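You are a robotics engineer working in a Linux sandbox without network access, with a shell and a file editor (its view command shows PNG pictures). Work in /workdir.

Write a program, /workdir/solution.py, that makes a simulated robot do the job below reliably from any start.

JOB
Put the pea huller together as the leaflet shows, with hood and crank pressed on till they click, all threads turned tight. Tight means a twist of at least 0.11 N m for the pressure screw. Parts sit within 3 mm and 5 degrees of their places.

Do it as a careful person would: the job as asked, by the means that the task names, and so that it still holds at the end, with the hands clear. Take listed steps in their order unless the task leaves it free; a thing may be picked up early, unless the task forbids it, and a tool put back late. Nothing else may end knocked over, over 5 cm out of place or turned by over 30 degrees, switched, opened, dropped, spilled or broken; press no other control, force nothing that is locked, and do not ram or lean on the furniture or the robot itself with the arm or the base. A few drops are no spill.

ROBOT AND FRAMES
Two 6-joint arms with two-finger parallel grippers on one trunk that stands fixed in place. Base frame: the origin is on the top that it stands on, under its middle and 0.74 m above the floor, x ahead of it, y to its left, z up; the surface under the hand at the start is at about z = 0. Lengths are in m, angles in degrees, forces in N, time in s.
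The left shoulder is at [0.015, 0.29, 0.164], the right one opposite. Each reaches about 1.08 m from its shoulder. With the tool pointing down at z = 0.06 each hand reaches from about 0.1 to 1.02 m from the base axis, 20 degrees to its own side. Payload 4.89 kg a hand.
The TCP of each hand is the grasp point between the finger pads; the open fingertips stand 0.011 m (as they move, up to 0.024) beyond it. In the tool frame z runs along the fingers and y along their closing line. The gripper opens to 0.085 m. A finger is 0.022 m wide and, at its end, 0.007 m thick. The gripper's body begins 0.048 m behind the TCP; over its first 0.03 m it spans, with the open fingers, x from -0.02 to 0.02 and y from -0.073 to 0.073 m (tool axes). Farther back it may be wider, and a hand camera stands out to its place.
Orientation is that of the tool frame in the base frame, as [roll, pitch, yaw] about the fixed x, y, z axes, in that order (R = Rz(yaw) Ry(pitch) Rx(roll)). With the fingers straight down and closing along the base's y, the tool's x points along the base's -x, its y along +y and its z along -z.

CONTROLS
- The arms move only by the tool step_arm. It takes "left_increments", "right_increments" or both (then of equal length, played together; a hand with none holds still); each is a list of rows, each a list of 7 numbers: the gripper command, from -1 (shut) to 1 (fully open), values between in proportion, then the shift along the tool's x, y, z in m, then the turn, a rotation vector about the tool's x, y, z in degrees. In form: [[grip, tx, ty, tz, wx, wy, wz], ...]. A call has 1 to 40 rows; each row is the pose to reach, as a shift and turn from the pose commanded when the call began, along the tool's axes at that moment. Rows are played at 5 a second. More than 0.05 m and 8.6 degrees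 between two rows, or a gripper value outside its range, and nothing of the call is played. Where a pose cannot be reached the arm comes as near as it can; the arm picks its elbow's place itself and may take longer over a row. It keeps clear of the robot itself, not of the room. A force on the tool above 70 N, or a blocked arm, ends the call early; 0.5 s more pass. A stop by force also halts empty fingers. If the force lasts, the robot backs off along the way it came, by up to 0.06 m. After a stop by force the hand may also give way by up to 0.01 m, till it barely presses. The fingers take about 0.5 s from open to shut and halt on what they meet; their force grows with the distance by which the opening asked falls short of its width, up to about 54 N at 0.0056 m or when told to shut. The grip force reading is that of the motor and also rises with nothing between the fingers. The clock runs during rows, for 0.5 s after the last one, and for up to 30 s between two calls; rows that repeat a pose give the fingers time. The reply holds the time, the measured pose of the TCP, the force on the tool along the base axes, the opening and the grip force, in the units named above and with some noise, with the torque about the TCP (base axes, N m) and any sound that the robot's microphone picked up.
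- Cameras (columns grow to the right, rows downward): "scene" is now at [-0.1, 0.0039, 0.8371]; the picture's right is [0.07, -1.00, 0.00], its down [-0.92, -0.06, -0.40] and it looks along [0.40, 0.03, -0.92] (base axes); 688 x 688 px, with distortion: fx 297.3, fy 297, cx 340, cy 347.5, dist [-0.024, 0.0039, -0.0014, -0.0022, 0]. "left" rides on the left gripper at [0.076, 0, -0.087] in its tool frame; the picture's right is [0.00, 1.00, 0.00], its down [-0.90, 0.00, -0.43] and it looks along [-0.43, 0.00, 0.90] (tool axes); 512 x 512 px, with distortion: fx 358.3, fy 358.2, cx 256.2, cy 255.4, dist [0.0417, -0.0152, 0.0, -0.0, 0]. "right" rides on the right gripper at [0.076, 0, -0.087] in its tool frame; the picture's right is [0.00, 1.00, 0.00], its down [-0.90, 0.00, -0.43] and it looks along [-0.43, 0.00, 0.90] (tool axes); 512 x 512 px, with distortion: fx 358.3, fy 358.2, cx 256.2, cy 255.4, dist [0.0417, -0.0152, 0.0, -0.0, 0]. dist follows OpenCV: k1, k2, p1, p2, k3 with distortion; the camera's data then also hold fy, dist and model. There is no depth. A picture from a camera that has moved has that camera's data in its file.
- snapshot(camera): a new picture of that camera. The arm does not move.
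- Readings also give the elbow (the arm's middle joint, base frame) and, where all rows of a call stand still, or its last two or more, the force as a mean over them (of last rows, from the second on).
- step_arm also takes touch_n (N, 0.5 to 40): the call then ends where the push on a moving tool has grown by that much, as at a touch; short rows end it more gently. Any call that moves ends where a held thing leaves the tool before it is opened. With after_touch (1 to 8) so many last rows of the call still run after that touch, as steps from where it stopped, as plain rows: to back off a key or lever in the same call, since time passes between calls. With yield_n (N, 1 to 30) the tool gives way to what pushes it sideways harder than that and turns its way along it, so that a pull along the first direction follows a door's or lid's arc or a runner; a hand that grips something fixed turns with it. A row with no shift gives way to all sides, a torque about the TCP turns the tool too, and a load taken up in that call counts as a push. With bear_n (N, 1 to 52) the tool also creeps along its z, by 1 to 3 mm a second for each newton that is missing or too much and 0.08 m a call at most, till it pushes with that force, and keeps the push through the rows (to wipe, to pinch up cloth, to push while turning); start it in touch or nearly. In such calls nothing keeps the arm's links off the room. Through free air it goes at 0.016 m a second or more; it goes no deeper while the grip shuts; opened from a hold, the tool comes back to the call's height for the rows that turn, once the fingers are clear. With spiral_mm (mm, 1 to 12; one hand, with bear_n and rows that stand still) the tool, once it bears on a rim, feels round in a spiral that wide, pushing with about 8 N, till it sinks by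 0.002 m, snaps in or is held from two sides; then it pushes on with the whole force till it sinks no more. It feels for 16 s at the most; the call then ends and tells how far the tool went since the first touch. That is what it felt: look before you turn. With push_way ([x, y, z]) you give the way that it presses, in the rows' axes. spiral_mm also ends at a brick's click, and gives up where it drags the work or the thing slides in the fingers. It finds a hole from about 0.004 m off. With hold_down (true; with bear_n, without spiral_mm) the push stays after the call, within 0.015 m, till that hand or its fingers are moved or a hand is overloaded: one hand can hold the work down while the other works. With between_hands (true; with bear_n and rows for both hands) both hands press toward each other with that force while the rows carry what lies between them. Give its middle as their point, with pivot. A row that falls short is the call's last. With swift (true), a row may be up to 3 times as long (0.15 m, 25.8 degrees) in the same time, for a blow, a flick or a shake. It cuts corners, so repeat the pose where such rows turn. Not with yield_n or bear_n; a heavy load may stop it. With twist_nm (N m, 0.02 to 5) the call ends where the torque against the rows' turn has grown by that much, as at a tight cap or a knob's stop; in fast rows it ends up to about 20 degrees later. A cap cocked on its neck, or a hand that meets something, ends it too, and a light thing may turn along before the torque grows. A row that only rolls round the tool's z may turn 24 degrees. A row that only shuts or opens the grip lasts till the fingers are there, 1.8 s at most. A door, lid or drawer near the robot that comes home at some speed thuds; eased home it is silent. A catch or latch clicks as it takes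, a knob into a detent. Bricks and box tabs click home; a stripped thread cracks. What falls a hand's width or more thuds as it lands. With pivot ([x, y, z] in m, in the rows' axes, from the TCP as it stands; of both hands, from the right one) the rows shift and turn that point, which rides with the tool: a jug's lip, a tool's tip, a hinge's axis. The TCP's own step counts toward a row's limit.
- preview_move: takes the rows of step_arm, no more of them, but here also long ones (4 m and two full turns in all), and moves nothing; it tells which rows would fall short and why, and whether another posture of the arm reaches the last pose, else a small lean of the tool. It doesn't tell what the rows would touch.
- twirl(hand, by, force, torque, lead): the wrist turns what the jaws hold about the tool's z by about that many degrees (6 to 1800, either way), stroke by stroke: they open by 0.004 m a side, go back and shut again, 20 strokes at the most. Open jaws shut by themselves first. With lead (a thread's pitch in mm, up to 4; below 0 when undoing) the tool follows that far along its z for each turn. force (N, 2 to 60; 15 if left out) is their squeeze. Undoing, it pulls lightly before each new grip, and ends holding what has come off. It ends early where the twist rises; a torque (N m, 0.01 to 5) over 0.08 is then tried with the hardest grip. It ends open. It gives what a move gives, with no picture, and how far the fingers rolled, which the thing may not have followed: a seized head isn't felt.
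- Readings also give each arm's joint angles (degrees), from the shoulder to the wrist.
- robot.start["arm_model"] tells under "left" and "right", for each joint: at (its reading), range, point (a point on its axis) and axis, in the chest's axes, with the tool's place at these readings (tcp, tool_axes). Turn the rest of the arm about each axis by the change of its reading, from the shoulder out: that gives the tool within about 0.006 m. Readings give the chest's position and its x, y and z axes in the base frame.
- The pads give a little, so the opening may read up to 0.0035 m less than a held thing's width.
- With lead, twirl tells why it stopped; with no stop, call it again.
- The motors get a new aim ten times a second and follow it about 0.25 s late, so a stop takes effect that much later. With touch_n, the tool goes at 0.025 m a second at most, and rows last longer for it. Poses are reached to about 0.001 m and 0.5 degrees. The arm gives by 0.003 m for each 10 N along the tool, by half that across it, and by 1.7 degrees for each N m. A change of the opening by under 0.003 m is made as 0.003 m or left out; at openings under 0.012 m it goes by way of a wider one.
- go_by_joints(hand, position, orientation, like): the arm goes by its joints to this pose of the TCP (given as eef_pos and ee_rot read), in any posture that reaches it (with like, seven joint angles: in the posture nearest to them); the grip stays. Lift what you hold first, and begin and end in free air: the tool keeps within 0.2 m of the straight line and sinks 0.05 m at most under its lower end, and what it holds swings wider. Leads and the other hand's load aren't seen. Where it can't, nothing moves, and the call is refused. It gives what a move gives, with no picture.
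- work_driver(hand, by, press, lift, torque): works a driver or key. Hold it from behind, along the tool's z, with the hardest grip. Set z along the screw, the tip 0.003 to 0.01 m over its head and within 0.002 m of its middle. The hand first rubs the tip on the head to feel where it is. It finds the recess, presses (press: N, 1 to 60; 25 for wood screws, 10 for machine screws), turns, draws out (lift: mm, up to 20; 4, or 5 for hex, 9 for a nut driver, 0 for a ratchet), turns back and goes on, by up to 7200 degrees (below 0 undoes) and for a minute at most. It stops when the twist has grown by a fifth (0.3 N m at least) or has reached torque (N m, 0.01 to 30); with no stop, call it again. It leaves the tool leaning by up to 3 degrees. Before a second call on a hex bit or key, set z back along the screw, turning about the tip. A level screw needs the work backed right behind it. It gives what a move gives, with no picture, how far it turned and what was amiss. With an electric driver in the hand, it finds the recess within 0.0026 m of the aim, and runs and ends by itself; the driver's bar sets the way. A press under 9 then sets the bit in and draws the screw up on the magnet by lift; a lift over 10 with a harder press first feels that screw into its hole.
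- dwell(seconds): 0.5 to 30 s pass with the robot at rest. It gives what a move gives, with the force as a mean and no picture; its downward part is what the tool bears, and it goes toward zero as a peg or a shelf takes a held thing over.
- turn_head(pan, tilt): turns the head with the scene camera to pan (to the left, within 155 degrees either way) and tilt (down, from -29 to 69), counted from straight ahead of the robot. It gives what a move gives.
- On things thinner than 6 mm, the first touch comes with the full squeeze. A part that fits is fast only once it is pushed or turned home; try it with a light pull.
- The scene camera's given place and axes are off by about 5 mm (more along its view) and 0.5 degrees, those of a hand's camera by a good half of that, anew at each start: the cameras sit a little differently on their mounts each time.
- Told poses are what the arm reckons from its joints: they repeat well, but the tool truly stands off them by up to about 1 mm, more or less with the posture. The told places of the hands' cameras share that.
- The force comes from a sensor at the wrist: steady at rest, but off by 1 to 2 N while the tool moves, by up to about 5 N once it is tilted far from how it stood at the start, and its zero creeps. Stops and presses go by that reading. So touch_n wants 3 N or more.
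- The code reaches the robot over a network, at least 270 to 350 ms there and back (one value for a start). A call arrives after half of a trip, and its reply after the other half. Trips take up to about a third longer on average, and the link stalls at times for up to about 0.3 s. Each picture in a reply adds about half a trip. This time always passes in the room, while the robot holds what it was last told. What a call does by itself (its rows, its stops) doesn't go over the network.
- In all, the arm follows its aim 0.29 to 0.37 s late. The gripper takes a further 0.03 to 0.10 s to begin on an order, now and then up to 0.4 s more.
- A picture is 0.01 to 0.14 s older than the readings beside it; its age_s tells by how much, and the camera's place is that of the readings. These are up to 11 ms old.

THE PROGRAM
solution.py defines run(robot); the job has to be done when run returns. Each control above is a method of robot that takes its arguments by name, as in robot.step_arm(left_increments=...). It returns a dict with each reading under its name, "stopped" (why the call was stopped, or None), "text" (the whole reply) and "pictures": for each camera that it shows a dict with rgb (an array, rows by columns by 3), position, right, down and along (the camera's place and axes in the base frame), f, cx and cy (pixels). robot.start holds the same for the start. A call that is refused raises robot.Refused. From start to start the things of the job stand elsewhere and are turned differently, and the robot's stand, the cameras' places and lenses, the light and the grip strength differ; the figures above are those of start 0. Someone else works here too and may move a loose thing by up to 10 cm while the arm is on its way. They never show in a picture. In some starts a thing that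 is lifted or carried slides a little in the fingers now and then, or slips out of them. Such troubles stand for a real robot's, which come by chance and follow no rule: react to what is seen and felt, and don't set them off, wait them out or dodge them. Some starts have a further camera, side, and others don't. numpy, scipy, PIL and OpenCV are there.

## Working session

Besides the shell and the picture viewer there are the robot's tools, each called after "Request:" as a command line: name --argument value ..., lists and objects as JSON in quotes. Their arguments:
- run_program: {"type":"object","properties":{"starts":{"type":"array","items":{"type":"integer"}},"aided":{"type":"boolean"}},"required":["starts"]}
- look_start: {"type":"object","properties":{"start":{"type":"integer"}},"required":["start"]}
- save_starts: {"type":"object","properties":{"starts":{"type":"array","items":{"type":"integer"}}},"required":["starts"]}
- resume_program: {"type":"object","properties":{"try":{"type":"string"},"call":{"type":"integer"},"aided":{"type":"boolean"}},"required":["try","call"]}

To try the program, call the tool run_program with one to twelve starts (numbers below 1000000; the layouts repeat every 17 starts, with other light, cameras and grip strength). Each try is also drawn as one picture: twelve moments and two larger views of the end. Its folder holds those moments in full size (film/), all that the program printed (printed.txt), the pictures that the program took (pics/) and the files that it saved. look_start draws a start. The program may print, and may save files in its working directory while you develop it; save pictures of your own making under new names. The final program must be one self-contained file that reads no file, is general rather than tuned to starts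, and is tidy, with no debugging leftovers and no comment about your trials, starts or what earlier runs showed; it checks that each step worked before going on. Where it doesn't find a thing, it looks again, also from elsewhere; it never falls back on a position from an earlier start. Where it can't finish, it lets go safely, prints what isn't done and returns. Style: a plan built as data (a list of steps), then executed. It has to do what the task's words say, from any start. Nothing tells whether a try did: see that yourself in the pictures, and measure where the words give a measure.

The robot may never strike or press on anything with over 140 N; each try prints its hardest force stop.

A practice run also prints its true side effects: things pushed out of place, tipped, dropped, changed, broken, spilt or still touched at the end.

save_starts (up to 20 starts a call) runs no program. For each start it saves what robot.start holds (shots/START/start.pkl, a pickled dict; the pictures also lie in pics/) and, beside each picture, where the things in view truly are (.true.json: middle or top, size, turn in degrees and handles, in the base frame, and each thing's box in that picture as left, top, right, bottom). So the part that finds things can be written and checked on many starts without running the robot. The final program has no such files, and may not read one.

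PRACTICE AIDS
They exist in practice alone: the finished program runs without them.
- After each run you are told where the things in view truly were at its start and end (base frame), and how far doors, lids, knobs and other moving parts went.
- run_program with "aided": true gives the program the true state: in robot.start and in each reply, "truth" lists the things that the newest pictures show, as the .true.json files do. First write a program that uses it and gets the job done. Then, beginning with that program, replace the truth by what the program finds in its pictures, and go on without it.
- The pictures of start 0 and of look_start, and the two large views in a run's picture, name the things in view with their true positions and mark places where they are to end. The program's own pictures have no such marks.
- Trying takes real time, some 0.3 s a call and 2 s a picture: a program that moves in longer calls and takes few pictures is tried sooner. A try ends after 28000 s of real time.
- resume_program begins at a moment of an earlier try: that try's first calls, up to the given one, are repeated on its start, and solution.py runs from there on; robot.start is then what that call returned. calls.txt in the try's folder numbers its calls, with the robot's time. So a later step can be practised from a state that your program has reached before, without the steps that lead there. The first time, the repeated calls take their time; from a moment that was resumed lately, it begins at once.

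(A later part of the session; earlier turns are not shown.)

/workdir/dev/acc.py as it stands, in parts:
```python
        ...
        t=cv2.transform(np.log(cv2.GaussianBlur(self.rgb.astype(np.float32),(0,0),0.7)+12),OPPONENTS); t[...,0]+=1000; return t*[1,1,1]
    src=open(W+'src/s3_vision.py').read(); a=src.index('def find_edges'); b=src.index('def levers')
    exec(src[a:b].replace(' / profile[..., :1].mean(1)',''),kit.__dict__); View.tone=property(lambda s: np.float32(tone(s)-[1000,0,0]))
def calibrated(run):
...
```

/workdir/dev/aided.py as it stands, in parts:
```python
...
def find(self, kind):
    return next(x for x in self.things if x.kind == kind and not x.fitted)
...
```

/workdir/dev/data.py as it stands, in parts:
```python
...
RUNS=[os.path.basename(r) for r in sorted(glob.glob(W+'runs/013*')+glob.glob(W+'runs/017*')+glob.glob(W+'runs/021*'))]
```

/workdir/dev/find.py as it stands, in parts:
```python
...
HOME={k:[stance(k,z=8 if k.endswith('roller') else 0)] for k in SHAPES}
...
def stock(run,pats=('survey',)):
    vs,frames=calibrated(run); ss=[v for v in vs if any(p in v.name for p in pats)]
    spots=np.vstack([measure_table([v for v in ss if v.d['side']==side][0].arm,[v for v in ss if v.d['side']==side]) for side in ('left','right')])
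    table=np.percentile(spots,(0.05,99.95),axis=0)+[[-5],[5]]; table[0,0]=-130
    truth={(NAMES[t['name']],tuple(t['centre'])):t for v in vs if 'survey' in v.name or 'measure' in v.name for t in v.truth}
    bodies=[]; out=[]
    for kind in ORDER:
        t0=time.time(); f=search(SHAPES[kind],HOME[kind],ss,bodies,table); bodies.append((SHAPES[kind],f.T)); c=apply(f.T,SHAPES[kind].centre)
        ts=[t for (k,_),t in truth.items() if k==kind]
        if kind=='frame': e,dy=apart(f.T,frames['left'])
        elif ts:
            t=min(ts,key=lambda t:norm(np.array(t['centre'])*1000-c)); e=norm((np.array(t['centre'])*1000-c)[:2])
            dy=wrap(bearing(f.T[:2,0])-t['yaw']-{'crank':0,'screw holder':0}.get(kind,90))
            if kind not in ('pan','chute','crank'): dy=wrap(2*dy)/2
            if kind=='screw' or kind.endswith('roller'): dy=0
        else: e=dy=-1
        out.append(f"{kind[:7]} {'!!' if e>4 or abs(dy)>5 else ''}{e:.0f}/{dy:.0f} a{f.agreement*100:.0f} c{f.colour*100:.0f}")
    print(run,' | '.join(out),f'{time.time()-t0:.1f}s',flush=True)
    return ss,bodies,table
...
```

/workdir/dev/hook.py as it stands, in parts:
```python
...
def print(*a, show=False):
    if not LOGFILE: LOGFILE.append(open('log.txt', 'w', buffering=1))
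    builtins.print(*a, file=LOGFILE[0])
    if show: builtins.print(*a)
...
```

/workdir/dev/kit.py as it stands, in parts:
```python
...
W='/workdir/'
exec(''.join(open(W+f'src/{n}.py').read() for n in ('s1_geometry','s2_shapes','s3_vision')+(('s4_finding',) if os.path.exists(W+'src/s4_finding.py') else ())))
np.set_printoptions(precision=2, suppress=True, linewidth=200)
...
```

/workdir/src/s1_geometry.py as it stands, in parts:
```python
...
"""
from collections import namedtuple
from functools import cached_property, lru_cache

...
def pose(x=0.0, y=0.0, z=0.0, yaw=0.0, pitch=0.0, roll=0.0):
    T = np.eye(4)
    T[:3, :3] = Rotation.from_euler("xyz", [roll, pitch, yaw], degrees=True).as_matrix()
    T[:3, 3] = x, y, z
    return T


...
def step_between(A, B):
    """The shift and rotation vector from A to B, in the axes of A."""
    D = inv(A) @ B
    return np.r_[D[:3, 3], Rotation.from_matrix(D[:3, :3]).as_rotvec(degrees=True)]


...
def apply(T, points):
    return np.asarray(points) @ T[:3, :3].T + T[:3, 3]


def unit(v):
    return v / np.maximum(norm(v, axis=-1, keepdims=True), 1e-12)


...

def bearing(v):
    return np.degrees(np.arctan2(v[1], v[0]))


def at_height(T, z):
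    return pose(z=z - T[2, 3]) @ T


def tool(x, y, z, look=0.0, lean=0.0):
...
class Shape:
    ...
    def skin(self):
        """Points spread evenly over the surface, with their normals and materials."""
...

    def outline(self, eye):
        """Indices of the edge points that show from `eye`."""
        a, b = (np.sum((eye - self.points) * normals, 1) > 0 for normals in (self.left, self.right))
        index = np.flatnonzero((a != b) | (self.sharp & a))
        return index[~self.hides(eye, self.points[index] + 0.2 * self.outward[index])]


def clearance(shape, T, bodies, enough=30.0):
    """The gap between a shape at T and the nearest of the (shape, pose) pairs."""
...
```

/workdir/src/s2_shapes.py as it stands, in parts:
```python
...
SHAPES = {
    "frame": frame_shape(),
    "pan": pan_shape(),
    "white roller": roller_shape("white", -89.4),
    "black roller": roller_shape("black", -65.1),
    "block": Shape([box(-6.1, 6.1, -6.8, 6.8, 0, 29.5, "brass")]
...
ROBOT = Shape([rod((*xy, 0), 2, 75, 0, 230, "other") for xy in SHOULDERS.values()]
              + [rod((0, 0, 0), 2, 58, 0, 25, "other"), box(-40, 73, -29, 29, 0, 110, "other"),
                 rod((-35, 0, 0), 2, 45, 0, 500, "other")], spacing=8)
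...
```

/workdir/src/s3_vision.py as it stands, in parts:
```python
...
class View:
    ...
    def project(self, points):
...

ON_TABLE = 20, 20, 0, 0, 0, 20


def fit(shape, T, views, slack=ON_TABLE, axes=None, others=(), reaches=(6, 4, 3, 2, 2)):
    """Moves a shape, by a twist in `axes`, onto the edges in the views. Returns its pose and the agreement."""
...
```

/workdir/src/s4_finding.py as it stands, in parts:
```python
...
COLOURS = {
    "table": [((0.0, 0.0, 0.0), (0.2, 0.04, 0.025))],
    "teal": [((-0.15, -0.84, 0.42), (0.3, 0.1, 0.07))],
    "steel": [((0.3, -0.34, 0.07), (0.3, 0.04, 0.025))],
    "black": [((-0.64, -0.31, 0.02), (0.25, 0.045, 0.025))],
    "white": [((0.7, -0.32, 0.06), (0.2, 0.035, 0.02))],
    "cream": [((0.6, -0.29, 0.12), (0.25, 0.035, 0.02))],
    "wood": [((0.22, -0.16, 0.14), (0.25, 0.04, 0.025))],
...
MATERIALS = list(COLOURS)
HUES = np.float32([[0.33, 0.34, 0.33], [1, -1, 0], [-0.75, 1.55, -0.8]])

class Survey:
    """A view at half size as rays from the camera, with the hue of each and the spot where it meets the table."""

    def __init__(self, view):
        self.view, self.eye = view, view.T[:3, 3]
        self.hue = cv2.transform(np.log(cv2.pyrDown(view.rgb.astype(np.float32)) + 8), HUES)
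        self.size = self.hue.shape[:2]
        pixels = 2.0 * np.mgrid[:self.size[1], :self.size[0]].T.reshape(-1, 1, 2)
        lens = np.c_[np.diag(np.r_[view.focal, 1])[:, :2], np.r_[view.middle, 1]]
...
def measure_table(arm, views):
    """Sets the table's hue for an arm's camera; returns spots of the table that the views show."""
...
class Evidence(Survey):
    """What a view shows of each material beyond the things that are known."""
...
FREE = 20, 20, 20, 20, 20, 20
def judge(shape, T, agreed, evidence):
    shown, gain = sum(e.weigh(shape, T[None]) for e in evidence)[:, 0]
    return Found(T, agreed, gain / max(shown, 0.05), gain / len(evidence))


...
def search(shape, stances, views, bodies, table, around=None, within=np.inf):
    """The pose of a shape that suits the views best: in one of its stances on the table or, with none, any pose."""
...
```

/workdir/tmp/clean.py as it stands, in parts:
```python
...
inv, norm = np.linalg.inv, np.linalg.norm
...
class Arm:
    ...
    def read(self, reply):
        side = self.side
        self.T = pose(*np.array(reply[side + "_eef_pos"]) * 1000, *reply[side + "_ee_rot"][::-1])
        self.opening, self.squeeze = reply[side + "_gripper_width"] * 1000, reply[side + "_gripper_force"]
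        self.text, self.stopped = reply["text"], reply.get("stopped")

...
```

```bash
cd /workdir/dev; export OMP_NUM_THREADS=1 OPENBLAS_NUM_THREADS=1; (python3 find.py 013_start0 017_start2 017_start3 017_start5 017_start6 > ../tmp/f1.txt & python3 find.py 021_start1 021_start4 021_start7 021_start8 021_start11 > ../tmp/f2.txt; wait); cat ../tmp/f1.txt ../tmp/f2.txt; tail -n 3 ../runs/021_start11/log.txt
```

```text
013_start0 frame 0/0 a83 c97 | leaflet !!5/-0 a83 c80 | pan 1/0 a80 c50 | hood 0/-0 a97 c86 | chute 1/-0 a87 c69 | black r 2/0 a89 c82 | white r 2/0 a81 c83 | roller  2/-1 a84 c86 | crank 1/1 a86 c87 | screw h 2/-0 a89 c87 | block 1/-2 a94 c89 | block 1/0 a89 c90 | screw 2/0 a86 c86 | screw 2/0 a89 c92 1.8s
017_start2 frame 0/0 a86 c97 | leaflet !!4/-0 a83 c81 | pan 1/1 a80 c53 | hood 1/1 a96 c92 | chute 1/-0 a88 c82 | black r 0/0 a86 c84 | white r 0/0 a83 c83 | roller  0/-0 a83 c88 | crank 1/-0 a83 c87 | screw h 0/0 a96 c90 | block 0/2 a87 c86 | block 0/-0 a94 c93 | screw 1/0 a86 c87 | screw 1/0 a91 c91 1.8s
017_start3 frame 0/0 a82 c97 | leaflet 4/-0 a80 c83 | pan 1/0 a72 c63 | hood 1/-0 a95 c88 | chute 1/-0 a83 c77 | black r 0/0 a88 c78 | white r 1/0 a84 c82 | roller  0/-0 a73 c88 | crank 2/0 a88 c88 | screw h 0/-0 a92 c89 | block 0/-0 a95 c89 | block 1/-0 a86 c86 | screw 2/0 a90 c84 | screw 1/0 a82 c85 2.1s
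017_start5 frame 1/0 a85 c97 | leaflet 3/-0 a73 c77 | pan 1/-1 a88 c44 | hood 1/-0 a96 c92 | chute 1/-0 a87 c93 | black r 1/0 a83 c79 | white r 1/0 a81 c84 | roller  0/-0 a68 c87 | crank 2/-0 a78 c84 | screw h 1/-0 a69 c82 | block 1/-2 a80 c86 | block 1/-0 a78 c80 | screw 1/0 a87 c87 | screw 1/0 a87 c92 2.0s
017_start6 frame 0/0 a85 c97 | leaflet 2/0 a78 c78 | pan 1/0 a80 c76 | hood 1/-0 a96 c93 | chute 1/0 a86 c89 | black r 1/0 a70 c78 | white r 1/0 a83 c80 | roller  1/-0 a71 c86 | crank 1/-0 a83 c87 | screw h 1/-1 a62 c75 | block 1/-0 a91 c83 | block 2/-1 a93 c91 | screw 1/0 a71 c81 | screw 1/0 a82 c93 2.0s
021_start1 frame 0/0 a82 c97 | leaflet 3/0 a85 c82 | pan 0/-0 a79 c50 | hood 1/0 a92 c92 | chute 1/-0 a83 c80 | black r 1/0 a86 c83 | white r !!25/0 a81 c80 | roller  0/0 a71 c89 | crank 1/1 a95 c93 | screw h 0/-0 a86 c89 | block 1/-1 a85 c84 | block 0/0 a88 c85 | screw 0/0 a93 c82 | screw 1/0 a82 c93 1.8s
021_start4 frame 0/0 a82 c96 | leaflet 3/0 a78 c76 | pan 0/0 a80 c51 | hood 1/0 a98 c94 | chute !!537/111 a53 c25 | black r 1/0 a85 c83 | white r 1/0 a85 c42 | roller  1/0 a79 c87 | crank 1/-0 a89 c90 | screw h 1/0 a93 c90 | block 1/-0 a84 c85 | block 1/-2 a86 c79 | screw 1/0 a82 c85 | screw 1/0 a83 c96 1.8s
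021_start7 frame 0/0 a87 c97 | leaflet !!4/0 a83 c79 | pan 0/-0 a81 c52 | hood 1/1 a97 c90 | chute 1/-0 a85 c82 | black r 1/0 a90 c78 | white r 0/0 a86 c80 | roller  1/-0 a85 c88 | crank 1/-0 a90 c88 | screw h 0/0 a96 c89 | block 1/-1 a87 c88 | block 1/1 a91 c94 | screw 1/0 a98 c83 | screw 1/0 a90 c85 2.1s
021_start8 frame 0/0 a69 c95 | leaflet 4/-0 a87 c81 | pan 2/0 a80 c53 | hood 2/-0 a91 c86 | chute 2/1 a78 c89 | black r 1/0 a83 c76 | white r 0/0 a75 c84 | roller  1/0 a69 c85 | crank 1/-0 a75 c85 | screw h 0/0 a89 c90 | block 1/-2 a76 c82 | block 1/-2 a86 c89 | screw 0/0 a83 c89 | screw 1/0 a100 c99 1.9s
021_start11 frame 0/0 a88 c97 | leaflet 4/-0 a72 c80 | pan 0/-0 a81 c59 | hood 0/-0 a96 c95 | chute 0/-0 a81 c76 | black r 1/0 a87 c85 | white r 1/0 a76 c85 | roller  0/0 a73 c89 | crank 1/0 a91 c89 | screw h 1/0 a88 c91 | block 1/1 a82 c82 | block 2/1 a99 c90 | screw 1/0 a84 c81 | screw 0/0 a77 c84 2.2s
mount right [-2.1  0.6 -2.7 -0.1  0.4 -0. ] [239.8  49.7  -0.   -0.   -0.    0.1]
mount left [ 0.1  0.7 -4.3  0.   0.1  0.2] [239.9  50.1  -0.   -0.    0.   -0. ]
real 776 cpu 8
```

```bash
cd /workdir/dev; cat > ver.py <<'E'
from find import *
res={}
for run in RUNS:
    vs,frames=calibrated(run)
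    for side in ('left','right'):
        ss=[v for v in vs if v.d['side']==side and 'survey' in v.name]; measure_table(ss[0].arm,ss)
    for v in vs:
        if 'inspect' not in v.name: continue
        kind=[k for k in SHAPES if k.replace(' ','')==v.name.split('_')[-1]][0]; th=v.d['things']; F=frames[v.d['side']]@inv(v.d['frame'])
        i=min([i for i,t in enumerate(th) if t[0]==kind and t[2]],key=lambda i:norm(th[i][1][:2,3]-v.hand[:2,3]))
        bodies=[(SHAPES[k],T) for j,(k,T,f) in enumerate(th) if j!=i]; T=F@th[i][1]
        if kind=='screw': T=pose(z=-0)@T
        U,ag=fit(SHAPES[kind],T,[v],(3,3,2,3,3,3),others=bodies,reaches=(5,4,3,2,2)); f=judge(SHAPES[kind],U,ag,[Evidence(v,bodies,np.array([[-130,-800],[760,800]]))])
        C=pose(*apply(T,SHAPES[kind].centre)); d=step_between(C,U@inv(T)@C)
        res.setdefault(kind,[]).append(np.r_[d,f.agreement,f.colour])
for k,r in res.items(): print(k.ljust(13),'med',np.median(r,0),len(r)); print(' '*13,'min',np.min(r,0)); print(' '*13,'max',np.max(r,0))
E
python3 ver.py
```

```text
pan           med [ 0.11  0.03 -0.3   0.68 -0.16 -0.07  0.93  0.96] 12
              min [-1.26 -0.95 -1.02 -0.09 -0.74 -0.49  0.89  0.85]
              max [1.63 0.81 0.34 1.97 0.42 0.36 0.97 0.99]
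white roller  med [ 0.45  0.72  1.35  0.36 -0.21 -0.04  0.88  0.74] 12
              min [-0.49 -0.53  0.08  0.08 -2.42 -0.17  0.8   0.63]
              max [1.02 1.54 2.53 1.4  1.66 0.29 0.93 0.86]
black roller  med [ 0.07 -0.1  -0.72  0.4   0.09  0.05  0.9   0.79] 12
              min [-0.61 -0.63 -2.57 -1.77 -0.92 -0.31  0.75  0.75]
              max [0.78 1.19 0.64 2.7  0.81 0.24 0.94 0.83]
block         med [-0.07  0.27  0.24 -0.26 -0.97  0.05  0.91  0.76] 21
              min [-0.74 -0.94 -1.19 -1.29 -3.97 -1.17  0.83  0.68]
              max [1.46 1.14 1.7  1.44 2.9  1.44 1.   0.97]
chute         med [-0.28  0.03 -0.9  -0.06 -3.26  0.06  0.97  0.42] 7
              min [-0.65 -0.46 -1.29 -0.16 -4.06  0.    0.91  0.41]
              max [ 0.13  0.57 -0.35  0.31 -2.69  0.2   0.98  0.44]
hood          med [-0.2   0.19  0.06 -0.1  -0.03  0.02  0.95  0.92] 11
              min [-0.55 -0.73 -0.21 -0.39 -0.26 -0.13  0.91  0.48]
              max [1.27 0.92 0.52 0.35 0.41 0.24 0.98 0.96]
screw         med [ 0.48  0.26  0.    0.69 -1.55  0.04  0.84  0.9 ] 21
              min [-0.07 -0.78 -1.37 -3.04 -6.18 -0.18  0.64  0.86]
              max [1.76 1.88 1.3  4.3  2.32 0.28 0.89 0.93]
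crank         med [ 0.   -0.77  1.06  0.27  0.78 -0.11  0.77  0.56] 6
              min [-0.69 -1.57  0.62  0.04  0.04 -0.3   0.66  0.29]
              max [ 0.7  -0.11  1.67  0.47  2.19  0.23  0.82  0.62]
```

```bash
cd /workdir; cat runs/021_start*/log.txt runs/017*/log.txt | grep -o "heard[^;]*" | sort | uniq -c | sort -rn | head; grep -h "torque" runs/021_start11/log.txt runs/021_start8/log.txt | cut -c1-330; grep -h "   screw" runs/021*/log.txt | tr '\n' ' '; grep -h "left the tool" runs/021*/log.txt | cut -c1-260 | head -3;  grep -h "preview" runs/021*/log.txt | grep -v "every row" | cut -c1-260 | head -4
```

```text
     13 heard: snap
      1 heard: thud stopped in row 6 (right hand): the held thing left the tool
      1 heard: thud stopped in row 6 (left hand): the held thing left the tool
      1 heard: thud stopped in row 14 (left hand): the held thing left the tool
      1 heard: thud stopped in row 11 (left hand): the held thing left the tool
      1 heard: snap stopped in row 2 (right hand): TOUCH
[235] 540s r n0 {'by': 1440, 'force': 15, 'torque': 0.2, 'lead': 2.0} [239.8  -7.2 186.1] [179.7   0.   80.4] F[ 0.5 -0.5 -0.6] w38.1/0 fingers rolled: 1050.0 strokes: 7
[236] 562s r n0 {'by': 1440, 'force': 15, 'torque': 0.2, 'lead': 2.0} [239.9  -7.4 185.8] [ 179.5    0.4 -132.2] F[ 0.4 -0.4 -0.3] w38.1/0 fingers rolled: 18.0 strokes: 2 stopped: the twist at the wrist rose to the torque asked for
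[258] 660s r n0 {'by': 1440, 'force': 15, 'torque': 0.2, 'lead': 2.0} [239.7 106.6 186.2] [179.8   0.2  90.2] F[ 0.3 -0.5  0. ] w38.1/0 fingers rolled: 1040.0 strokes: 7
[259] 682s r n0 {'by': 1440, 'force': 15, 'torque': 0.2, 'lead': 2.0} [239.7 106.8 185.7] [-179.7    0.   -74.9] F[ 0.5 -0.6 -0.6] w38.1/0 fingers rolled: 28.0 strokes: 2 stopped: the twist at the wrist rose to the torque asked for
[273] 586s l n0 {'by': 1440, 'force': 15, 'torque': 0.2, 'lead': 2.0} [290.4 -57.6 187. ] [179.2   0.2 -19.4] F[0.3 0.  0. ] w37.9/0 fingers rolled: 1050.0 strokes: 7
[274] 607s l n0 {'by': 1440, 'force': 15, 'torque': 0.2, 'lead': 2.0} [290.5 -57.9 187. ] [-179.8    0.4  131.6] F[0.3 0.1 0.1] w37.9/0 fingers rolled: 17.0 strokes: 2 stopped: the twist at the wrist rose to the torque asked for
[298] 708s l n0 {'by': 1440, 'force': 15, 'torque': 0.2, 'lead': 2.0} [290.   56.4 187.6] [179.8  -0.6  -9.6] F[0.6 0.2 0. ] w37.9/0 fingers rolled: 1050.0 strokes: 7
[299] 730s l n0 {'by': 1440, 'force': 15, 'torque': 0.2, 'lead': 2.0} [290.3  56.1 187.3] [-179.8    0.5  137. ] F[ 0.7 -0.3  0.5] w37.9/0 fingers rolled: 17.0 strokes: 2 stopped: the twist at the wrist rose to the torque asked for
   screw: 5.8 mm short 0 0    screw [ 0.2  0.1 -0.8]    screw: 5.7 mm short 0 0    screw [-0.   0.3 -0.5]    screw: 5.6 mm short 0 0    screw [ 0.5 -0.1 -0.4]    screw: 5.7 mm short 0 0    screw [ 0.  -0.6 -0.3]    screw: 5.6 mm short 0 0    screw [-0.1 -0.1 -0.5]    screw: 5.8 mm short 0 0    screw [-0.   0.1 -0.6]    screw: 5.5 mm short 0 0    screw [-0.4  0.9  0.6]    screw: 5.7 mm short 0 0    screw [-0.2 -0.2 -0.8]    screw: 5.5 mm short 0 0    screw [ 0.4 -0.   0.1]    screw: 6.2 mm short 0 0    screw [0.2 0.2 1.9]    screw: 6.7 mm short 0 0    screw [-0.1 -0.1  0.6]    screw: 6.4 mm short 0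 0    screw [0.9 1.  0.7]    screw: 7.1 mm short 0 0    screw [0.8 1.  1. ]    screw: 5.7 mm short 0 0    screw [ 1.1 -1.6  1.5]    screw: 6.1 mm short 0 0    screw [ 0.7 -0.9  0.2] [165] 314s r n19  [139.2 115.  213.6] [ 179.9    0.2 -112.7] F[-0.6  0.  -1.1] w0.0/37 stopped in row 4 (right hand): the held thing left the tool
LOST chute w 4 (right hand): the held thing left the tool tcp [139.2 115.  213.6] [(array([133., 112.,  19.]), -27.0, 0, [0.0, 0.038])]
[317] 769s l n5  [ 169.2 -185.9   57.8] [-180.    11.9  -98.8] F[0.2 0.1 0. ] w0.0/44 stopped in row 5 (left hand): the held thing left the tool
[282] preview left hand would fall short: row 12, 13, 14, 15 (row 12: joint 6 at its end (1 is at the shoulder); short by 0.085 m and 185.0 degrees; another posture of the arm reaches the last pose)
[283] preview left hand would fall short: row 12, 15 (row 12: joint 6 at its end (1 is at the shoulder); short by 0.076 m and 146.0 degrees; another posture of the arm reaches the last pose)
[292] preview left hand would fall short: row 23, 24 (row 23: joint 6 at its end (1 is at the shoulder); short by 0.001 m and 4.0 degrees; another posture of the arm reaches the last pose)
[145] preview left hand would fall short: row 15, 16, 17, 18 (row 15: the arm would meet the other arm; short by 0.037 m and 3.0 degrees; another posture of the arm reaches the last pose)cat: 'runs/017*/log.txt': No such file or directory
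```

```bash
cd /workdir; python3 - <<'E'
s=open('src/s1_geometry.py').read()
s=s.replace('from collections import namedtuple\n','import re\nfrom collections import namedtuple\n')
s=s.replace('''def bearing(v):
    return np.degrees(np.arctan2(v[1], v[0]))
''','''def bearing(v):
    return np.degrees(np.arctan2(v[..., 1], v[..., 0]))


def tilt(T):
    """How far a tool is from pointing straight down."""
    return np.degrees(np.arccos(np.clip(-T[..., 2, 2], -1, 1)))
''')
s=s.replace('''    def outline(self, eye):''','''    def heights(self, T):
        z = apply(T, self.corners)[:, 2]
        return z.min(), z.max()

    def mismatch(self, A, B):
        """How far the shape at A sticks out of the shape at B."""
        return self.distance(apply(inv(B) @ A, self.points)).max()

    def outline(self, eye):''')
open('src/s1_geometry.py','w').write(s)

s=open('src/s4_finding.py').read()
a=s.index('class Survey'); s=s[:a]+'''class Rays:
    """A view at half size as rays from the camera, with the hue of each and the spot where it meets the table."""

    def __init__(self, view):
        self.view, self.eye = view, view.T[:3, 3]
        rgb = cv2.pyrDown(view.rgb.astype(np.float32))
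        self.size, self.glaring = rgb.shape[:2], rgb.min(2).ravel() > 235
        self.hue = np.log(rgb + 8).reshape(-1, 3) @ HUES.T
        pixels = 2.0 * np.mgrid[:self.size[1], :self.size[0]].T.reshape(-1, 1, 2)
        lens = np.c_[np.diag(np.r_[view.focal, 1])[:, :2], np.r_[view.middle, 1]]
        flat = cv2.undistortPoints(pixels, lens, view.distortion)[:, 0]
        self.rays = unit(np.c_[flat, np.ones(len(flat))]) @ view.T[:3, :3].T
        self.depth = self.eye[2] / np.maximum(-self.rays[:, 2], 0.1)
        self.ground = (self.eye + self.rays * self.depth[:, None])[:, :2]

    def render(self, bodies):
        """The distance and the material that each ray meets first; -1 stands for one that is not known."""
        depth, material = self.depth.copy(), np.zeros(len(self.rays), int)
        for shape, T in [*bodies, (ROBOT, np.eye(4)), (self.view.fingers, self.view.hand)]:
            eye, rays = apply(inv(T), self.eye), self.rays @ T[:3, :3]
            plain = shape not in (SHAPES["leaflet"], ROBOT, self.view.fingers)
            for solid in shape.solids:
                middle = unit(solid.corners.mean(0) - eye)
                widest = (unit(solid.corners - eye) @ middle).min()
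                near = np.flatnonzero(rays @ middle >= (widest if widest > 0 else -1))
                entry = solid.entry(eye, rays[near])
                first = entry < depth[near]
                depth[near[first]] = entry[first]
                material[near[first]] = MATERIALS.index(solid.material) if plain else -1
        return depth, material

    def matches(self):
        """For each material and ray: near 1 where no other material suits the hue better."""
        hue = self.hue - self.view.arm.table_hue
        odds = np.float32([np.max([(1 + np.sum(((hue - mean) / spread) ** 2, 1) / 4) ** -3.5 / np.prod(spread)
                                   for mean, spread in blends], 0) for blends in COLOURS.values()])
        match = np.sqrt(odds / np.maximum(odds.max(0), 1))
        match[:, self.glaring] = [[name in ("steel", "white", "cream")] for name in MATERIALS]
        return match


def measure_table(arm, views):
    """Sets the table's hue for an arm's camera; returns spots of the table that the views show."""
    views = [Rays(view) for view in views]
    arm.table_hue = np.median(np.vstack([v.hue[np.abs(v.ground).max(1) < 450] for v in views]), 0)
    bare = [cv2.erode(np.uint8(v.matches()[0].reshape(v.size) > 0.9), np.ones((5, 5))).ravel() > 0 for v in views]
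    return np.vstack([v.ground[mask] for v, mask in zip(views, bare)])


class Evidence(Rays):
    """What a view shows of each material beyond the things that are known."""

    def __init__(self, view, bodies, table):
        super().__init__(view)
        self.depth, material = self.render(bodies)
        off_table = (material == 0) & np.any((self.ground < table[0]) | (self.ground > table[1]), 1)
        unknown = np.uint8((material < 0) | off_table).reshape(self.size)
        unknown[0] = unknown[-12:] = unknown[:, [0, -1]] = 1
        self.known = cv2.dilate(unknown, np.ones((5, 5))).ravel() == 0
        match = self.matches()
        self.gain = (match - np.take_along_axis(match, material.clip(0)[None], 0)) * self.known

    def weigh(self, shape, poses):
        """For each pose: the share of the surface that shows, and that share weighed by its evidence."""
        points, normals, names = shape.skin
        eyes = np.einsum("nij,ni->nj", poses[:, :3, :3], self.eye - poses[:, :3, 3])
        sight = np.float32(eyes[:, None] - points)
        distance = np.sqrt(np.einsum("npi,npi->np", sight, sight))
        facing = np.einsum("npi,pi->np", sight, np.float32(normals)).clip(0) / distance
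        uv = self.view.project(points @ poses[:, :3, :3].transpose(0, 2, 1) + poses[:, None, :3, 3])
        uv = (uv / 2 + 0.5).astype(int).clip(0, np.array(self.size[::-1]) - 1)
        ray = uv[..., 1] * self.size[1] + uv[..., 0]
        weight = facing * self.known[ray] * (distance < self.depth[ray] + 6)
        gain = self.gain[[MATERIALS.index(name) for name in names], ray]
        return np.array([weight.mean(1), (weight * gain).mean(1)])

    def guesses(self, shape, stances, count, rng):
        """Poses that put a point of the shape on a ray which shows its material."""
        points, _, names = shape.skin
        material = max(sorted(set(names)), key=list(names).count)
        gain = cv2.erode(self.gain[MATERIALS.index(material)].reshape(self.size), np.ones((2, 2))).ravel()
        chance = gain.clip(0) ** 2 * np.minimum(self.depth, 600) ** 2 + 1e-9
        ray = rng.choice(len(chance), count, p=chance / chance.sum())
        poses = rng.choice(stances or [np.eye(4)], count)
        turns = rng.normal(size=(count, 4)) * ((0, 0, 1, 1) if stances else 1)
        poses[:, :3, :3] = Rotation.from_quat(turns).as_matrix() @ poses[:, :3, :3]
        lever = np.einsum("nij,nj->ni", poses[:, :3, :3], rng.choice(points[names == material], count))
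        if stances:
            depth = (self.eye[2] - lever[:, 2] - poses[:, 2, 3]) / np.maximum(-self.rays[ray, 2], 0.1)
        else:
            depth = self.depth[ray] - 150 * rng.uniform(size=count) ** 2
        poses[:, :3, 3] = self.eye + self.rays[ray] * depth[:, None] - lever
        return poses


class Sighting(namedtuple("Sighting", "T aloft agreement colour share")):
    """A pose, with how well the edges and the colours bear it out and how much of the shape they account for."""

    @property
    def convincing(self):
        return self.agreement > 0.55 and self.colour > 0.25


class Search:
    """Looks for one shape in some views, among the things that are known."""

    def __init__(self, shape, views, bodies, table):
        self.shape, self.bodies, self.rng = shape, bodies, np.random.default_rng(0)
        self.evidence = [Evidence(view, bodies, table) for view in views]

    def weigh(self, poses):
        return sum(e.weigh(self.shape, poses) for e in self.evidence)

    def refine(self, T, aloft=False):
        """Fits a pose to the edges in the three views that show most of it."""
        best = sorted(self.evidence, key=lambda e: -e.weigh(self.shape, T[None])[0, 0] / norm(e.eye - T[:3, 3]))
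        T, agreed = fit(self.shape, T, [e.view for e in best[:3]], FREE if aloft else ON_TABLE, others=self.bodies)
        shown, gain = self.weigh(T[None])[:, 0]
        return Sighting(T, aloft, agreed, gain / max(shown, 0.05), gain)

    def distinct(self, poses, count):
        """The best poses that are not much alike."""
        shape, chosen = self.shape, []
        gap, turns, moments = 0.3 * shape.radius, poses[:, :3, :3], np.cov(shape.corners.T)
        spreads = (turns @ moments @ turns.transpose(0, 2, 1)).reshape(-1, 9)
        marks = np.c_[poses[:, :3] @ np.r_[shape.centre, 1], 2 * spreads / shape.radius, 2 * gap * turns[:, 2]]
        for k in np.argsort(-self.weigh(poses)[1]):
            if len(chosen) < count and np.all(norm(marks[chosen] - marks[k], axis=1) > gap):
                chosen.append(k)
        return poses[chosen]

    def sightings(self, stances=(), around=None, within=60):
        """Likely poses: in one of the stances on the table or, with none given, anywhere."""
        shape, centre = self.shape, np.r_[self.shape.centre, 1]
        poses = np.vstack([e.guesses(shape, stances, 2400 // len(self.evidence), self.rng) for e in self.evidence])
        if around is not None:
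            gaps = norm(poses[:, :2] @ centre - around[:2], axis=1)
            poses = poses[gaps <= max(within, gaps.min())]
        stride = np.sign(ON_TABLE if stances else FREE) * np.repeat([0.3 * shape.radius, 0.3], 3)
        for count, scale in (40, 1), (30, 0.7), (20, 0.5), (12, 0.3), (10, 0.2), (8, 0.1):
            poses = np.repeat(self.distinct(poses, count), 20, 0)
            steps = self.rng.normal(size=(len(poses), 6)) * stride * scale
            steps[::20] = 0
            centres = poses[:, :3] @ centre + steps[:, :3]
            poses[:, :3, :3] = Rotation.from_rotvec(steps[:, 3:]).as_matrix() @ poses[:, :3, :3]
            poses[:, :3, 3] = centres - poses[:, :3, :3] @ centre[:3]
        found = [self.refine(T, not stances) for T in self.distinct(poses, 6)]
        best = self.best(found)
        pivot = pose(*apply(best.T, shape.skin[0].mean(0)))
        return found + [self.refine(pivot @ pose(yaw=yaw) @ inv(pivot) @ best.T, best.aloft) for yaw in (90, 180, 270)]

    def best(self, sightings):
        most = max(1e-6, *(s.share for s in sightings))

        def merit(s):
            sunk = min(clearance(self.shape, s.T, self.bodies, 0), self.shape.heights(s.T)[0]) < -4
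            return s.agreement + s.share / most - 0.1 * s.aloft - 0.5 * sunk

        return max(sightings, key=merit)
'''
open('src/s4_finding.py','w').write(s)
s=open('src/s3_vision.py').read()
s=s.replace("ON_TABLE = 20, 20, 0, 0, 0, 20\n","ON_TABLE, FREE = (20, 20, 0, 0, 0, 20), (20,) * 6\n")
open('src/s3_vision.py','w').write(s)
s=open('dev/find.py').read()
s=s.replace("f=search(SHAPES[kind],HOME[kind],ss,bodies,table);","S=Search(SHAPES[kind],ss,list(bodies),table); f=S.best(S.sightings(HOME[kind]));")
open('dev/find.py','w').write(s)
E
cd dev; export OMP_NUM_THREADS=1 OPENBLAS_NUM_THREADS=1; (python3 find.py 021_start1 021_start9 > ../tmp/f1.txt & python3 find.py 021_start4 017_start6 > ../tmp/f2.txt; wait); cat ../tmp/f1.txt ../tmp/f2.txt
```

```text
021_start1 frame 0/0 a82 c97 | leaflet 3/0 a85 c82 | pan 0/-0 a79 c49 | hood 1/0 a92 c92 | chute !!1/180 a69 c82 | black r 1/0 a86 c83 | white r 0/0 a79 c88 | roller  0/0 a72 c92 | crank 1/1 a95 c93 | screw h 0/-0 a86 c89 | block 1/-1 a85 c84 | block 0/0 a87 c89 | screw 0/0 a93 c83 | screw 1/0 a82 c93 2.0s
021_start9 frame 0/0 a72 c97 | leaflet 2/0 a74 c79 | pan 4/-1 a53 c56 | hood 2/-0 a93 c53 | chute !!600/74 a42 c31 | black r 1/0 a68 c83 | white r 1/0 a59 c31 | roller  1/-0 a63 c87 | crank 3/-0 a68 c88 | screw h 1/-0 a90 c93 | block 3/-0 a82 c84 | block 1/1 a80 c88 | screw 1/0 a97 c81 | screw 1/0 a95 c92 2.1s
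021_start4 frame 0/0 a82 c96 | leaflet 3/0 a78 c76 | pan 0/0 a80 c51 | hood 1/0 a98 c95 | chute !!537/111 a53 c25 | black r 1/0 a85 c83 | white r 1/0 a84 c42 | roller  1/0 a79 c87 | crank 1/-0 a89 c90 | screw h 1/0 a93 c90 | block 1/-0 a84 c85 | block 1/-2 a87 c78 | screw 1/0 a81 c86 | screw 1/0 a83 c96 2.1s
017_start6 frame 0/0 a85 c97 | leaflet 2/0 a78 c78 | pan !!7/1 a55 c74 | hood 1/-0 a96 c93 | chute 1/0 a86 c89 | black r 1/0 a77 c80 | white r 1/0 a83 c81 | roller  1/-0 a71 c87 | crank 1/-0 a83 c87 | screw h 1/-1 a62 c75 | block 1/-0 a91 c82 | block 2/-1 a92 c91 | screw 1/0 a70 c81 | screw 1/0 a83 c93 2.1s
```

```bash
cd /workdir; python3 - <<'E'
s=open('src/s4_finding.py').read()
s=s.replace('''        best = self.best(found)
        pivot = pose(*apply(best.T, shape.skin[0].mean(0)))
        return found + [self.refine(pivot @ pose(yaw=yaw) @ inv(pivot) @ best.T, best.aloft) for yaw in (90, 180, 270)]
''','''        bulk = max(shape.solids, key=lambda solid: ConvexHull(solid.corners).area).corners.mean(0)
        for changes in [pose(yaw=yaw) for yaw in (90, 180, 270)], [pose(yaw=yaw) @ pose(7, yaw=-yaw) for yaw in range(0, 360, 72)]:
            best = self.best(found)
            pivot = pose(*apply(best.T, bulk))
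            found += [self.refine(pivot @ change @ inv(pivot) @ best.T, best.aloft) for change in changes]
        return found
''')
open('src/s4_finding.py','w').write(s)
E
cd dev; export OMP_NUM_THREADS=1 OPENBLAS_NUM_THREADS=1; (python3 find.py 021_start1 021_start9 > ../tmp/f1.txt & python3 find.py 021_start8 017_start6 > ../tmp/f2.txt; wait); cat ../tmp/f1.txt ../tmp/f2.txt
```

```text
021_start1 frame 0/0 a82 c97 | leaflet 3/0 a85 c82 | pan 0/-0 a79 c49 | hood 1/0 a92 c92 | chute 1/-0 a84 c80 | black r 1/0 a86 c83 | white r 0/0 a79 c87 | roller  0/0 a73 c92 | crank 1/1 a95 c93 | screw h 0/-0 a86 c89 | block 1/-1 a85 c84 | block 0/0 a88 c89 | screw 0/0 a94 c83 | screw 1/0 a83 c93 2.4s
021_start9 frame 0/0 a73 c97 | leaflet 2/0 a75 c79 | pan 2/0 a72 c55 | hood 2/-0 a93 c53 | chute !!600/74 a42 c31 | black r 1/0 a66 c84 | white r 1/0 a59 c31 | roller  1/-0 a64 c87 | crank 3/-0 a82 c88 | screw h 1/-0 a91 c93 | block 3/-0 a83 c84 | block 1/1 a80 c88 | screw 1/0 a97 c82 | screw 1/0 a96 c92 2.1s
021_start8 frame 0/0 a69 c95 | leaflet 4/-0 a87 c81 | pan 2/0 a81 c53 | hood 2/-0 a91 c86 | chute 2/1 a78 c89 | black r 1/0 a83 c76 | white r 0/0 a80 c84 | roller  1/0 a69 c85 | crank 1/-0 a82 c84 | screw h 0/0 a88 c90 | block 1/-1 a77 c83 | block 1/-2 a86 c90 | screw 0/0 a81 c88 | screw 1/0 a100 c99 2.2s
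017_start6 frame 0/0 a85 c97 | leaflet 2/0 a78 c78 | pan !!37/-180 a71 c64 | hood 1/-0 a96 c93 | chute 1/0 a86 c89 | black r 1/0 a70 c78 | white r 1/0 a84 c82 | roller  1/-0 a71 c87 | crank 1/-0 a83 c87 | screw h 1/-1 a61 c75 | block 1/-0 a91 c82 | block 2/-1 a93 c91 | screw 1/0 a71 c82 | screw 1/0 a83 c93 2.3s
```

```bash
cd /workdir; python3 - <<'E'
s=open('src/s4_finding.py').read()
s=s.replace('''        for changes in [pose(yaw=yaw) for yaw in (90, 180, 270)], [pose(yaw=yaw) @ pose(7, yaw=-yaw) for yaw in range(0, 360, 72)]:
''','''        shifts = [pose(7 * np.cos(a), 7 * np.sin(a)) for a in np.radians(range(0, 360, 60))]
        for changes in shifts, [pose(yaw=yaw) for yaw in (90, 180, 270)]:
''')
s=s.replace('((0.7, -0.32, 0.06), (0.2, 0.035, 0.02))','((0.6, -0.32, 0.06), (0.28, 0.04, 0.025))').replace('((0.6, -0.29, 0.12), (0.25, 0.035, 0.02))','((0.55, -0.28, 0.11), (0.28, 0.04, 0.025))')
open('src/s4_finding.py','w').write(s)
E
cd dev; export OMP_NUM_THREADS=1 OPENBLAS_NUM_THREADS=1; (python3 find.py 021_start1 021_start9 021_start4 > ../tmp/f1.txt & python3 find.py 021_start8 017_start6 013_start0 > ../tmp/f2.txt; wait); cat ../tmp/f1.txt ../tmp/f2.txt
```

```text
021_start1 frame 0/0 a82 c97 | leaflet 3/0 a85 c87 | pan 0/-0 a79 c49 | hood 1/0 a92 c93 | chute 1/-0 a83 c78 | black r 1/0 a86 c83 | white r 0/0 a79 c86 | roller  0/0 a72 c91 | crank 1/1 a95 c93 | screw h 0/-0 a86 c89 | block 1/-1 a85 c84 | block 0/0 a87 c89 | screw 0/0 a93 c84 | screw 1/0 a84 c93 2.2s
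021_start9 frame 0/0 a73 c97 | leaflet 2/0 a75 c84 | pan 2/1 a72 c49 | hood 2/-0 a94 c85 | chute !!600/75 a43 c29 | black r 1/0 a68 c82 | white r 1/0 a60 c30 | roller  1/-0 a64 c87 | crank 3/-0 a80 c87 | screw h 1/-0 a91 c93 | block 3/-0 a82 c84 | block 1/1 a80 c88 | screw 1/0 a97 c82 | screw 1/0 a95 c92 2.3s
021_start4 frame 0/0 a83 c96 | leaflet 3/0 a82 c86 | pan 0/0 a81 c52 | hood 1/0 a98 c96 | chute !!537/111 a53 c28 | black r !!6/0 a62 c63 | white r 1/0 a85 c35 | roller  1/0 a78 c86 | crank 1/-0 a89 c90 | screw h 1/0 a93 c89 | block 1/-0 a84 c85 | block 1/-2 a86 c79 | screw 1/0 a82 c86 | screw 1/0 a84 c96 2.2s
021_start8 frame 0/0 a70 c95 | leaflet 4/-0 a87 c86 | pan 2/0 a81 c49 | hood 2/-0 a92 c88 | chute 2/1 a78 c88 | black r 1/0 a83 c74 | white r 0/0 a80 c83 | roller  1/0 a69 c85 | crank 1/-0 a81 c85 | screw h 0/0 a87 c90 | block 1/-2 a77 c82 | block 1/-2 a86 c89 | screw 0/0 a81 c88 | screw 1/0 a100 c99 2.2s
017_start6 frame 0/0 a84 c97 | leaflet 2/0 a78 c83 | pan 1/1 a80 c75 | hood 1/-0 a96 c95 | chute 1/0 a87 c88 | black r 1/0 a77 c79 | white r 1/0 a84 c82 | roller  1/-0 a71 c87 | crank 1/-0 a83 c87 | screw h 1/-1 a61 c75 | block 1/-0 a91 c82 | block 2/-1 a93 c91 | screw 1/0 a71 c82 | screw 1/0 a82 c93 2.3s
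013_start0 frame 0/0 a83 c97 | leaflet !!5/-0 a83 c84 | pan 1/0 a83 c49 | hood 0/-0 a97 c90 | chute 1/-0 a87 c65 | black r 2/0 a88 c81 | white r 2/0 a82 c81 | roller  2/-1 a84 c87 | crank 1/1 a86 c87 | screw h 2/-0 a90 c87 | block 1/-2 a94 c89 | block 1/-0 a92 c90 | screw 2/0 a87 c86 | screw 2/0 a91 c92 2.2s
```

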